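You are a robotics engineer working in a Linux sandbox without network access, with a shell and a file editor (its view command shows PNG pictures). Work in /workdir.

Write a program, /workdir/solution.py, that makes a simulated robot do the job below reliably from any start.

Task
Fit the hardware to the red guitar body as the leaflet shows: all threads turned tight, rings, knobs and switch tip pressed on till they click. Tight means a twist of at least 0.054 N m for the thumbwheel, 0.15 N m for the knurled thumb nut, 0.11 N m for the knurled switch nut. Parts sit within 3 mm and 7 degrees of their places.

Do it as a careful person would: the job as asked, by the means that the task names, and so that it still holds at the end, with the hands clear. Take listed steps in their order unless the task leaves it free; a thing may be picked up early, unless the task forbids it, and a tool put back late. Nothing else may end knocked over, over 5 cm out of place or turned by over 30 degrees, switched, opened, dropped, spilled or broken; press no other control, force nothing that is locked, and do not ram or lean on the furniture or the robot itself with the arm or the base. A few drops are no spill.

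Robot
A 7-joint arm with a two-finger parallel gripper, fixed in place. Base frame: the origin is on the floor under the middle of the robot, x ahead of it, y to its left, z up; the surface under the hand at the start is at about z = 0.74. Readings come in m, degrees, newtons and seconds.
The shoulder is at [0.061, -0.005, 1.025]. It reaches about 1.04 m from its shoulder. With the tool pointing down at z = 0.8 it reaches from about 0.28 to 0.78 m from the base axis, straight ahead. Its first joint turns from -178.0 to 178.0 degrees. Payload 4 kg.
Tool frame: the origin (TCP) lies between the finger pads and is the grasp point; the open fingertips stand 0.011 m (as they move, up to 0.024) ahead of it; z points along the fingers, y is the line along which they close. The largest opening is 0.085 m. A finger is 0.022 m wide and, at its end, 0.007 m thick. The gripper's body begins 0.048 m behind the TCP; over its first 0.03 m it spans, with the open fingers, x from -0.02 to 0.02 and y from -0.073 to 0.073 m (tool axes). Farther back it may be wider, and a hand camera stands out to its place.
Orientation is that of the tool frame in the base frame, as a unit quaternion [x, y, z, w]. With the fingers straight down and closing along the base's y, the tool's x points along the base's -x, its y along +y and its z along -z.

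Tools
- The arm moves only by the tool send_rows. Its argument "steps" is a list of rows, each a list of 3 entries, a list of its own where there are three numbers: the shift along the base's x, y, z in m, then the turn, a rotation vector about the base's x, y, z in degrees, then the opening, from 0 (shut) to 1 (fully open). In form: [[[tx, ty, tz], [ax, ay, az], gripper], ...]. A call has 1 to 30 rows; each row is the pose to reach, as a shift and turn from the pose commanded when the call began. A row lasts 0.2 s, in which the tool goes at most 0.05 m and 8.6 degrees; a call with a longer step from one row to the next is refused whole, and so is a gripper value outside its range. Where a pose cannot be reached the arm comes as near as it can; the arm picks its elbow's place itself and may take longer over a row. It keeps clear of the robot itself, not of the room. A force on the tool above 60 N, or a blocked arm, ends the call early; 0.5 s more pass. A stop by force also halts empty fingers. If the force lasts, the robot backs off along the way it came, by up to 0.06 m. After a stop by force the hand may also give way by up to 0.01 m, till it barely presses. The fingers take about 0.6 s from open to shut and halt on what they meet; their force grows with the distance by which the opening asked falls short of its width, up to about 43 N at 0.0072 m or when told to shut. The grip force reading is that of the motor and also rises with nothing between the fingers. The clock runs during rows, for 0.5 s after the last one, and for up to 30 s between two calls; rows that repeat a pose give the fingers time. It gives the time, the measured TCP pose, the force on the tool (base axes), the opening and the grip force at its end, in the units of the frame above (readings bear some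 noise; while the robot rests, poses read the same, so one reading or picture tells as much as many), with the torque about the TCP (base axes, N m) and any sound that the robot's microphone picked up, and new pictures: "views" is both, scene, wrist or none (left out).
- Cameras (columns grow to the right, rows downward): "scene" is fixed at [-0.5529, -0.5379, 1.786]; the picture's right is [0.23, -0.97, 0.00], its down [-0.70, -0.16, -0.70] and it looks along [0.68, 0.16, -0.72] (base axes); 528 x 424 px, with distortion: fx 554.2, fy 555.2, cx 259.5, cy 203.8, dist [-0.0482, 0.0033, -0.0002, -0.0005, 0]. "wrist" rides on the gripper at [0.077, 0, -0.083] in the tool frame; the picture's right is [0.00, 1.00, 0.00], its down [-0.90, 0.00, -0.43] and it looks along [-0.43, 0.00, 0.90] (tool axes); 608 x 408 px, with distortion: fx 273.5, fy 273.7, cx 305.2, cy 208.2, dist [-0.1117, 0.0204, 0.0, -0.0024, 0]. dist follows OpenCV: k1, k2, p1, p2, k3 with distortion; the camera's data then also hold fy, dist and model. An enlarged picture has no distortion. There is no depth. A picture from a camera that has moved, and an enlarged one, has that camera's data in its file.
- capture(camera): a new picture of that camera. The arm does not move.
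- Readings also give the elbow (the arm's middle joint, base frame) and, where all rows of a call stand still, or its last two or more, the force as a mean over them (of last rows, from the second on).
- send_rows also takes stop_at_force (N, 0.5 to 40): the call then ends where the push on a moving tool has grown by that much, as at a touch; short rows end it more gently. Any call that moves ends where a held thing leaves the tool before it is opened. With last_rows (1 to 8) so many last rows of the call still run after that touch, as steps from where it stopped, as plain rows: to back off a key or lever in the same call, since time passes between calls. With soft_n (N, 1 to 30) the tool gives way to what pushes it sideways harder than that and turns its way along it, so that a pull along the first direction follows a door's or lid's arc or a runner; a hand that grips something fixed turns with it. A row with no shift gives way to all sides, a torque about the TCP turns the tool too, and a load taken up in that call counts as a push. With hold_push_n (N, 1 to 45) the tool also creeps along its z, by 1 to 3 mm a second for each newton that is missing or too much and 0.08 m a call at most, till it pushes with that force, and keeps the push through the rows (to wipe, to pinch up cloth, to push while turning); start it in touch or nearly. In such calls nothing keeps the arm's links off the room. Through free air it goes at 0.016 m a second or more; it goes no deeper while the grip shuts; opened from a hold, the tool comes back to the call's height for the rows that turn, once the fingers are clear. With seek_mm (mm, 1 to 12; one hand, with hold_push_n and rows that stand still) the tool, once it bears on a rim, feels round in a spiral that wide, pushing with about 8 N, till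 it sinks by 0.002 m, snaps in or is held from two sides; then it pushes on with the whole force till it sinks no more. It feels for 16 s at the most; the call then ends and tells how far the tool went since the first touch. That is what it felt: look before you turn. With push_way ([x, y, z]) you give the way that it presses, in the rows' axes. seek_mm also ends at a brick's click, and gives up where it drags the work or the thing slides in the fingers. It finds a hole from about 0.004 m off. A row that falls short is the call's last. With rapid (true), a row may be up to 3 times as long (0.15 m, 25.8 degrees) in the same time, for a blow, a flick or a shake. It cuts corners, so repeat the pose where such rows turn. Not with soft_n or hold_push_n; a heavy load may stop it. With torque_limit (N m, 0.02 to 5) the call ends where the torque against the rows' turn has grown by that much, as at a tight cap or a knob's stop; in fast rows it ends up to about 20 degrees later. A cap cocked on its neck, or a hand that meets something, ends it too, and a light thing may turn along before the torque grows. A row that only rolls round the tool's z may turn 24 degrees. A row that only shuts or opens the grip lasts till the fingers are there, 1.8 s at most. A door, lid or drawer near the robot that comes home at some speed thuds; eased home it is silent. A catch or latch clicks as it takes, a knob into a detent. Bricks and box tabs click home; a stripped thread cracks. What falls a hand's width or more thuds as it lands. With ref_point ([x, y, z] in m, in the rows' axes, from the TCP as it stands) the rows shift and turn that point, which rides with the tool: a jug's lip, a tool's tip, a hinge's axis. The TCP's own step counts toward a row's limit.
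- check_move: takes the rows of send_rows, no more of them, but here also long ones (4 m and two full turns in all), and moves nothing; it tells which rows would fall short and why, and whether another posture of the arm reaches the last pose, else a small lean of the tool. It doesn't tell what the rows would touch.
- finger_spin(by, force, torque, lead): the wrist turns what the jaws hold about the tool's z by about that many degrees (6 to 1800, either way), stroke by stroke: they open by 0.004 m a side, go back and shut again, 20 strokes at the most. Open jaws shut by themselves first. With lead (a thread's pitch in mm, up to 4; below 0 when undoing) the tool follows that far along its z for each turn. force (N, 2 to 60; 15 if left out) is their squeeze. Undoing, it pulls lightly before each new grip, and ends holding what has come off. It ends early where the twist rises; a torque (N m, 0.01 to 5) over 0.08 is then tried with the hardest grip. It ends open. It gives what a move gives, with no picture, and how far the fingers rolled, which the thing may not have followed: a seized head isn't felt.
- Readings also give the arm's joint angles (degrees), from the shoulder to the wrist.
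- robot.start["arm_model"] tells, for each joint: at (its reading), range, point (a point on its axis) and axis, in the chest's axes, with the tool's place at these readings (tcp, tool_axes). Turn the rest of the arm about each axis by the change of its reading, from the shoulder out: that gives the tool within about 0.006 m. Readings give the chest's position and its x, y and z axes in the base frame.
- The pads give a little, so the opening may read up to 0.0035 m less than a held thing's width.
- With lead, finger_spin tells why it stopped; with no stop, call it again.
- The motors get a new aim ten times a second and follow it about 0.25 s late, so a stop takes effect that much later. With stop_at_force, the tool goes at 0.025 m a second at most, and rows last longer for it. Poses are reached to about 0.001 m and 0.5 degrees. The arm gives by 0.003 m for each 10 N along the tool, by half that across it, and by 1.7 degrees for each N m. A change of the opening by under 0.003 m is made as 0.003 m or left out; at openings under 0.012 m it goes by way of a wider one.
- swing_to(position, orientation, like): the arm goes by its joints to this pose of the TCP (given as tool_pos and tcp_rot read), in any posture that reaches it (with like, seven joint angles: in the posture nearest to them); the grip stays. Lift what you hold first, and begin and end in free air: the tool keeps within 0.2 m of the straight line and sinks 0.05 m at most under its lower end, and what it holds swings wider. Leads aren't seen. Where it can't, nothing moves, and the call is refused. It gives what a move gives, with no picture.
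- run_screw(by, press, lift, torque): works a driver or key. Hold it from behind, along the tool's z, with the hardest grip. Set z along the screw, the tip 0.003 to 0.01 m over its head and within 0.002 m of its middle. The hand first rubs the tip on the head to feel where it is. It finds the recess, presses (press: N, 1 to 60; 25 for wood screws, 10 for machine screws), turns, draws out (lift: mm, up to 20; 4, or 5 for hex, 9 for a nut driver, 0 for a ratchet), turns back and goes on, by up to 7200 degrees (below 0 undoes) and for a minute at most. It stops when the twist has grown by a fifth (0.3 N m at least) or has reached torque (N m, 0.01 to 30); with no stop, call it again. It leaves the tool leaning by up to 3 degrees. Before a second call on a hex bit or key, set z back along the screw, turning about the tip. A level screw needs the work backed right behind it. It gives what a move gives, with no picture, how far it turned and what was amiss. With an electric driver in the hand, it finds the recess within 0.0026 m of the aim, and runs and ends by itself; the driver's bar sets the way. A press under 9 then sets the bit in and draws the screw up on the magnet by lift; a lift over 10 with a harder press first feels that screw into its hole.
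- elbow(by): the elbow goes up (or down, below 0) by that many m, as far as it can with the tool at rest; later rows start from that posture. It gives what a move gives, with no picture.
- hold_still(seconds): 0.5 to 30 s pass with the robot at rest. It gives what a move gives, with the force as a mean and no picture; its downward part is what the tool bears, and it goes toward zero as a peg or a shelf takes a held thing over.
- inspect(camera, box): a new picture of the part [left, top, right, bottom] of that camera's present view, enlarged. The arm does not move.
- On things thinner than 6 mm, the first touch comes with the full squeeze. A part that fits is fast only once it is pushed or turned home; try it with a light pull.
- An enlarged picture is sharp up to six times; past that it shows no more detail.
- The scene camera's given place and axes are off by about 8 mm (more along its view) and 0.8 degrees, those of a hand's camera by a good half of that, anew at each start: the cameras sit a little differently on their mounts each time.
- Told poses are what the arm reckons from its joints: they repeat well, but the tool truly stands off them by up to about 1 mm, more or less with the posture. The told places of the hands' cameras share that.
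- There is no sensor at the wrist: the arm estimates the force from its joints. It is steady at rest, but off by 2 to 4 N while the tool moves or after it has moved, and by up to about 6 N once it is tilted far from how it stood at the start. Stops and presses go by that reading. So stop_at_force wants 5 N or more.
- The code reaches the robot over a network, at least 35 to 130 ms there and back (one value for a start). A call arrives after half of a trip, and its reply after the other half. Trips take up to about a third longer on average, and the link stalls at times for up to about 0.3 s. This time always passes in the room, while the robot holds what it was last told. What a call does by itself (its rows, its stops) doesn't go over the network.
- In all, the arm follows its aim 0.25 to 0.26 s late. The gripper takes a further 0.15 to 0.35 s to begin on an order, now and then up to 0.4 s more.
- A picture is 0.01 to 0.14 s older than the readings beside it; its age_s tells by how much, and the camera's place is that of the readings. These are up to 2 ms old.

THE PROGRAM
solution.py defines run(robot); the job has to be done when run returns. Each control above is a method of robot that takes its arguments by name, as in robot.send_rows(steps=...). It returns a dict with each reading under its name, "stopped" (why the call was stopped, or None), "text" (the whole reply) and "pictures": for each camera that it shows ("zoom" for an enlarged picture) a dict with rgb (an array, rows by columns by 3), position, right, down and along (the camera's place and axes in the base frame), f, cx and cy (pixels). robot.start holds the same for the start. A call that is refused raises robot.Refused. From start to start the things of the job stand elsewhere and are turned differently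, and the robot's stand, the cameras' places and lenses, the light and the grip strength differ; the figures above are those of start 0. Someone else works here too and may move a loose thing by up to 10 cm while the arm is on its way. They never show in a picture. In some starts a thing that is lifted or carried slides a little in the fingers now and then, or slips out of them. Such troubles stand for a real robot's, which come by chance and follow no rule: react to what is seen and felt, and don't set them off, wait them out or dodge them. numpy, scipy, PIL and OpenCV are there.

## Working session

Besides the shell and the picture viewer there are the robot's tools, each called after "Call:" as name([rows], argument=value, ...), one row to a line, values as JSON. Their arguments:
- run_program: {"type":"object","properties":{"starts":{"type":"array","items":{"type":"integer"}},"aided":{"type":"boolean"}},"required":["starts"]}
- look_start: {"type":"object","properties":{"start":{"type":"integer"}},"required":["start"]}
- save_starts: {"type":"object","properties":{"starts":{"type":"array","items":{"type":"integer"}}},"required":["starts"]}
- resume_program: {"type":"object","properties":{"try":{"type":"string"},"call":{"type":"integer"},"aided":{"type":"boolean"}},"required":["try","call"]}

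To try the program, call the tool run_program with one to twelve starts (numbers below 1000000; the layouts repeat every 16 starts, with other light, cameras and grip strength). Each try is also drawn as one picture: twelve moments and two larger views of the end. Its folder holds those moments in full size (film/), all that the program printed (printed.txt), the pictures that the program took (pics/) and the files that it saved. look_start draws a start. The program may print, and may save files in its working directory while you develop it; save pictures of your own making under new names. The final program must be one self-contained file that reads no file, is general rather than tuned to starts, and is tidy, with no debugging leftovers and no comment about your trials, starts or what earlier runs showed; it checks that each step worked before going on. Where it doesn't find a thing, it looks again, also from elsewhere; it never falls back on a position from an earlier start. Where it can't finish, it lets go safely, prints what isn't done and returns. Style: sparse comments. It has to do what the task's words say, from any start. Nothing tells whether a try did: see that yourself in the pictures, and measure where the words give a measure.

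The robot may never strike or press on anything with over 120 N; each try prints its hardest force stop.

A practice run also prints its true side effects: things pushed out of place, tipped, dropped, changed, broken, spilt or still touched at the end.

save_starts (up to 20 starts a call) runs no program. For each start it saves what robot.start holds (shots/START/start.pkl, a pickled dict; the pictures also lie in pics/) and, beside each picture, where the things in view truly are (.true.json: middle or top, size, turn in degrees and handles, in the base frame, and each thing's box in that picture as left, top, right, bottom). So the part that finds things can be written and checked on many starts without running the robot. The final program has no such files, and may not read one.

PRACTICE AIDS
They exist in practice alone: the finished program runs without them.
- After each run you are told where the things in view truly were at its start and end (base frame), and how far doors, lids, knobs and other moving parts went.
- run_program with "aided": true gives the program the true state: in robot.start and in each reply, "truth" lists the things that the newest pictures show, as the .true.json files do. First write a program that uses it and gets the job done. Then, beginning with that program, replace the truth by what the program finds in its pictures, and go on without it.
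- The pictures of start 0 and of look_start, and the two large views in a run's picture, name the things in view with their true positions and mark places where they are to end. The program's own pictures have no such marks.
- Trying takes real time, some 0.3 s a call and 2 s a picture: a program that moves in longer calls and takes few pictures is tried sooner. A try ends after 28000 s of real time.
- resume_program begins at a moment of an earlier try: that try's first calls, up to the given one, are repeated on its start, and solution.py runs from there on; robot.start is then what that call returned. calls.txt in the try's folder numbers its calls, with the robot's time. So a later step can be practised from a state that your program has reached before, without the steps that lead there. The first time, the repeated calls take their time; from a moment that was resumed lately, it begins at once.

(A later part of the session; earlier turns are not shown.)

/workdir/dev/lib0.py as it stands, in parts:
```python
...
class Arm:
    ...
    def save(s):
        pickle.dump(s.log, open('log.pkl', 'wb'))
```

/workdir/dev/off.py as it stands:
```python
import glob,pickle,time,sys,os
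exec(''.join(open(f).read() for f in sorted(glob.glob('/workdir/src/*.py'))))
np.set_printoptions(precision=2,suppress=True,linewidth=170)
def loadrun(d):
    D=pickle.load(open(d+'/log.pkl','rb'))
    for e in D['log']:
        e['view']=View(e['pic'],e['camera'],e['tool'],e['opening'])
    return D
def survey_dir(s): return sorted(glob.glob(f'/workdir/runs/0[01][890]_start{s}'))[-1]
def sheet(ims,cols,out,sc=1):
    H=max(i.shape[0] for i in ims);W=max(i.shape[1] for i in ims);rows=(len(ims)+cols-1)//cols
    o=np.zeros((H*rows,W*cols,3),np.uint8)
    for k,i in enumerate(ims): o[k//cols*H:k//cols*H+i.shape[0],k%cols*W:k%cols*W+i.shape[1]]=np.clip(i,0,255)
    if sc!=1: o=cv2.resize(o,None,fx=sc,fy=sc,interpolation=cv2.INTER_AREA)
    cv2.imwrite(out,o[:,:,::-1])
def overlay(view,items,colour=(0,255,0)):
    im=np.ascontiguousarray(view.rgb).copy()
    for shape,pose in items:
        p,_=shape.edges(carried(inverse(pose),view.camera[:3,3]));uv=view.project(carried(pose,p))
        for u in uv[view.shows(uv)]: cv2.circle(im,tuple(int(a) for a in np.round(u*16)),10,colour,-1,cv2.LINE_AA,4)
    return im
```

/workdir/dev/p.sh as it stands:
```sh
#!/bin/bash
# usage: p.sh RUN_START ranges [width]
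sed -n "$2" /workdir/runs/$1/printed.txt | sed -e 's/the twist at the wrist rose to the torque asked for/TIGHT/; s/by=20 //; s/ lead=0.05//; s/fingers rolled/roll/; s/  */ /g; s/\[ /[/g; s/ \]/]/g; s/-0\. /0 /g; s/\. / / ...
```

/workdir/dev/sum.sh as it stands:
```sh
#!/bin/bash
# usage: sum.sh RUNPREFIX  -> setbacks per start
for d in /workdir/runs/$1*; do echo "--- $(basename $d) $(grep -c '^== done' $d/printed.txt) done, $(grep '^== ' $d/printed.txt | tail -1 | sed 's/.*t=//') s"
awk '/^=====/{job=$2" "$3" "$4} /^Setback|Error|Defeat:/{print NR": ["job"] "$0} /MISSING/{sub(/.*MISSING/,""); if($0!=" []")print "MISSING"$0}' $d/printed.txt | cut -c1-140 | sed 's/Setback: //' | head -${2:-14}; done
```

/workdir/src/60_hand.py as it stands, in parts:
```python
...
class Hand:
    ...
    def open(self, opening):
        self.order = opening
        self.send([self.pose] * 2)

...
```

Call:
run_program(starts=[6,2,4,10])

```text
start 6: the program ran to its end; ended at 383 s after 180 calls; force stops 0; side effects: none; picture: runs/022_start6/film.png
truly, at the start (base frame, m): pickup pad middle [0.657, 0.363, 0.744], turned 32.0 degrees; silver pickup middle [0.42, 0.09, 0.751], turned -30.0 degrees; pickup pad middle [0.073, 0.79, 0.744], turned -44.0 degrees; black pickup middle [-0.071, 0.615, 0.751], turned -144.0 degrees; guitar bridge middle [0.182, 0.788, 0.747], turned 9.0 degrees; tailpiece middle [0.283, 0.84, 0.747], turned -178.0 degrees; switch washer middle [0.552, 0.21, 0.749], turned -45.0 degrees; pickguard middle [0.602, 0.322, 0.749], turned -45.0 degrees; pickup ring middle [0.48, 0.237, 0.743], turned -56.0 degrees; pickup ring middle [-0.007, 0.689, 0.744], turned 1.0 degrees; thumbwheel middle [0.034, 0.643, 0.751], turned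 -45.0 degrees; knurled thumb nut middle [0.004, 0.464, 0.745], turned 118.0 degrees; thumbwheel middle [0.008, 0.691, 0.748], turned -54.0 degrees; knurled thumb nut middle [0.169, 0.665, 0.745], turned -130.0 degrees; gold knob middle [0.584, 0.264, 0.748], turned -58.0 degrees; gold knob middle [0.027, 0.58, 0.747], turned -10.0 degrees
truly, at the end (base frame, m): pickup pad middle [0.657, 0.363, 0.744], turned 32.0 degrees; silver pickup middle [0.42, 0.09, 0.751], turned -30.0 degrees; pickup pad middle [0.073, 0.79, 0.744], turned -44.0 degrees; black pickup middle [-0.071, 0.615, 0.751], turned -144.0 degrees; guitar bridge middle [0.182, 0.788, 0.747], turned 9.0 degrees; tailpiece middle [0.283, 0.84, 0.747], turned -178.0 degrees; switch washer middle [0.552, 0.21, 0.749], turned -45.0 degrees; pickguard middle [0.602, 0.322, 0.749], turned -45.0 degrees; pickup ring middle [0.48, 0.237, 0.743], turned -56.0 degrees; pickup ring middle [-0.006, 0.689, 0.744], turned 6.0 degrees; thumbwheel middle [0.277, 0.516, 0.792], turned -88.0 degrees; knurled thumb nut middle [0.004, 0.464, 0.745], turned 118.0 degrees; thumbwheel middle [0.01, 0.691, 0.749], turned -56.0 degrees; knurled thumb nut middle [0.169, 0.665, 0.745], turned -130.0 degrees; gold knob middle [0.584, 0.264, 0.748], turned -58.0 degrees; gold knob middle [0.027, 0.58, 0.747], turned -10.0 degrees
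                                                                                                                                                                                                                                                                                                                                                                                                                                                                                                                                                                                                                                                                                                                                                                                                                                                                                                                                                                                                                                                                                                                                                                                                                                                                                                                                                                                                                                                                                                                                                                                                                                                                                                                                                                                                                                                                                                                                                                                                                                                                                                                                                                                                                                                                                                                                                                                                                                                                                                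                                                                                          
FITTED 1

start 2: the program ran to its end; ended at 2328 s after 912 calls; force stops 0; side effects: none; picture: runs/022_start2/film.png
truly, at the start (base frame, m): pickup pad middle [0.077, -0.535, 0.744], turned 135.0 degrees; silver pickup middle [0.355, -0.71, 0.751], turned -147.0 degrees; pickup pad middle [0.489, -0.066, 0.744], turned -130.0 degrees; black pickup middle [0.539, -0.014, 0.751], turned 35.0 degrees; guitar bridge middle [0.698, -0.162, 0.747], turned -121.0 degrees; tailpiece middle [0.817, -0.29, 0.747], turned 110.0 degrees; switch washer middle [0.175, -0.588, 0.749], turned -135.0 degrees; pickguard middle [0.286, -0.637, 0.749], turned -135.0 degrees; pickup ring middle [0.233, -0.557, 0.743], turned -49.0 degrees; pickup ring middle [0.588, -0.151, 0.743], turned 35.0 degrees; thumbwheel middle [0.614, -0.078, 0.748], turned -130.0 degrees; knurled thumb nut middle [0.638, 0.032, 0.745], turned -76.0 degrees; thumbwheel middle [0.643, -0.035, 0.751], turned -135.0 degrees; knurled thumb nut middle [0.583, 0.023, 0.745], turned -24.0 degrees; gold knob middle [0.217, -0.719, 0.747], turned 60.0 degrees; gold knob middle [0.747, -0.249, 0.747], turned -177.0 degrees
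truly, at the end (base frame, m): silver pickup middle [0.359, -0.382, 0.785], turned -135.0 degrees; black pickup middle [0.423, -0.318, 0.785], turned 45.0 degrees; guitar bridge middle [0.455, -0.287, 0.801], turned -135.0 degrees; tailpiece middle [0.485, -0.256, 0.795], turned -135.0 degrees; switch washer middle [0.366, -0.507, 0.787], turned -64.0 degrees; pickguard middle [0.304, -0.333, 0.794], turned -135.0 degrees; pickup ring middle [0.423, -0.318, 0.79], turned 45.0 degrees; pickup ring middle [0.36, -0.382, 0.791], turned -134.0 degrees; thumbwheel middle [0.428, -0.261, 0.792], turned -106.0 degrees; knurled thumb nut middle [0.456, -0.227, 0.801], turned -118.0 degrees; thumbwheel middle [0.48, -0.313, 0.792], turned -166.0 degrees; knurled thumb nut middle [0.514, -0.285, 0.801], turned -73.0 degrees; gold knob middle [0.369, -0.212, 0.795], turned 107.0 degrees; gold knob middle [0.351, -0.26, 0.795], turned 165.0 degrees; black knob middle [0.405, -0.175, 0.795], turned -48.0 degrees; black knob middle [0.456, -0.165, 0.795], turned 130.0 degrees
                                                                                                                                                                                                                                                                                                                                                                                                                                                                                                                                                                                                                                                                                                                                                                                                                                                                                                                                                                                                                                                                                                                                                                                                                                                                                                                                                                     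                                                                                                                                                                                                                                                                                                                                                                                                                                                                                                                                                                                                                                                                                                                                                                                                                                                                                                                                                                                                                                                                                                                                                                                                                    
FITTED 20

start 4: the program ran to its end; ended at 1431 s after 599 calls; force stops 0; side effects: none; picture: runs/022_start4/film.png
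truly, at the start (base frame, m): pickup pad middle [0.422, -0.417, 0.744], turned 178.0 degrees; silver pickup middle [0.748, -0.551, 0.751], turned -81.0 degrees; pickup pad middle [0.348, 0.105, 0.744], turned 29.0 degrees; black pickup middle [0.409, 0.244, 0.751], turned 111.0 degrees; guitar bridge middle [0.787, 0.209, 0.747], turned 66.0 degrees; tailpiece middle [0.636, 0.203, 0.747], turned 66.0 degrees; switch washer middle [0.556, -0.511, 0.746], turned -94.0 degrees; pickguard middle [0.653, -0.446, 0.749], turned -88.0 degrees; pickup ring middle [0.507, -0.535, 0.745], turned 60.0 degrees; pickup ring middle [0.445, 0.127, 0.743], turned 145.0 degrees; thumbwheel middle [0.493, 0.184, 0.744], turned -95.0 degrees; knurled thumb nut middle [0.559, 0.108, 0.745], turned 10.0 degrees; thumbwheel middle [0.509, 0.227, 0.744], turned -81.0 degrees; knurled thumb nut middle [0.66, 0.275, 0.745], turned -115.0 degrees; gold knob middle [0.382, -0.501, 0.747], turned 127.0 degrees; gold knob middle [0.626, 0.117, 0.747], turned 166.0 degrees
truly, at the end (base frame, m): pickup pad middle [0.422, -0.417, 0.744], turned 178.0 degrees; silver pickup middle [0.748, -0.551, 0.751], turned -81.0 degrees; pickup pad middle [0.348, 0.105, 0.744], turned 29.0 degrees; black pickup middle [0.409, 0.244, 0.751], turned 111.0 degrees; guitar bridge middle [0.787, 0.209, 0.747], turned 66.0 degrees; tailpiece middle [0.505, -0.035, 0.8], turned 94.0 degrees; switch washer middle [0.612, -0.29, 0.787], turned -122.0 degrees; pickguard middle [0.653, -0.446, 0.749], turned -88.0 degrees; pickup ring middle [0.519, -0.022, 0.79], turned 76.0 degrees; pickup ring middle [0.445, 0.127, 0.743], turned 145.0 degrees; thumbwheel middle [0.545, -0.076, 0.792], turned -115.0 degrees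; knurled thumb nut middle [0.559, 0.108, 0.745], turned 10.0 degrees; thumbwheel middle [0.471, -0.081, 0.792], turned -105.0 degrees; knurled thumb nut middle [0.546, -0.032, 0.807], turned -71.0 degrees; gold knob middle [0.382, -0.501, 0.747], turned 127.0 degrees; gold knob middle [0.626, 0.117, 0.747], turned 166.0 degrees
                                                                                                                                                                                                                                                                                                                                                                                                                                                                                                                                                                                                                                                                                                                                                                                                                                                                                                                                                                                                                                                                                                                                                                                                                                                                                                                                                                                                                                                                                                                                                                                                                                                                                                                                                                                                                                                                                                                                                                                                                                                                                                                                                     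                                                                                                                                                                                                                                                                                                                                                                                                                                     
FITTED 5

start 10: the program ran to its end; ended at 5060 s after 1546 calls; force stops 0; side effects: none; picture: runs/022_start10/film.png
truly, at the start (base frame, m): pickup pad middle [0.117, -0.692, 0.744], turned -42.0 degrees; silver pickup middle [0.035, -0.605, 0.751], turned 48.0 degrees; pickup pad middle [0.545, -0.177, 0.744], turned -152.0 degrees; black pickup middle [0.575, -0.09, 0.751], turned 70.0 degrees; guitar bridge middle [0.758, -0.147, 0.747], turned -122.0 degrees; tailpiece middle [0.802, -0.423, 0.747], turned -173.0 degrees; switch washer middle [0.21, -0.694, 0.749], turned -135.0 degrees; pickguard middle [0.322, -0.743, 0.749], turned -135.0 degrees; pickup ring middle [0.173, -0.619, 0.743], turned 59.0 degrees; pickup ring middle [0.61, -0.257, 0.743], turned -133.0 degrees; thumbwheel middle [0.643, -0.176, 0.751], turned -135.0 degrees; knurled thumb nut middle [0.763, -0.298, 0.745], turned 173.0 degrees; thumbwheel middle [0.695, -0.156, 0.744], turned -144.0 degrees; knurled thumb nut middle [0.489, -0.121, 0.745], turned -83.0 degrees; gold knob middle [0.209, -0.409, 0.747], turned -18.0 degrees; gold knob middle [0.716, -0.274, 0.747], turned -8.0 degrees
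truly, at the end (base frame, m): pickup pad middle [0.117, -0.692, 0.744], turned -42.0 degrees; silver pickup middle [0.035, -0.605, 0.751], turned 48.0 degrees; pickup pad middle [0.545, -0.177, 0.744], turned -152.0 degrees; black pickup middle [0.575, -0.09, 0.751], turned 70.0 degrees; guitar bridge middle [0.758, -0.147, 0.747], turned -122.0 degrees; tailpiece middle [0.802, -0.423, 0.747], turned -173.0 degrees; switch washer middle [0.21, -0.694, 0.749], turned -135.0 degrees; pickguard middle [0.322, -0.743, 0.749], turned -135.0 degrees; pickup ring middle [0.173, -0.619, 0.743], turned 59.0 degrees; pickup ring middle [0.61, -0.257, 0.743], turned -133.0 degrees; thumbwheel middle [0.643, -0.176, 0.751], turned -135.0 degrees; knurled thumb nut middle [0.763, -0.298, 0.745], turned 173.0 degrees; thumbwheel middle [0.515, -0.419, 0.792], turned -170.0 degrees; knurled thumb nut middle [0.489, -0.121, 0.745], turned -83.0 degrees; gold knob middle [0.209, -0.409, 0.747], turned -18.0 degrees; gold knob middle [0.716, -0.274, 0.747], turned -8.0 degrees
                                                                                                                                                                                                                                                                                                                                                                                                                                                                                                                                                                                                                                                                                                                                                                                                                                                                                                                                                                                                                                                                                                                                                                                                                                                                                                                                                                      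                                                                                                                                                                                                                                                                                                                                                                                                                                                                                                                                                                                                                                                                                                                                                                                                                                                                                                                                                                                                                                                                                                                                                                                                                    
FITTED 0
```

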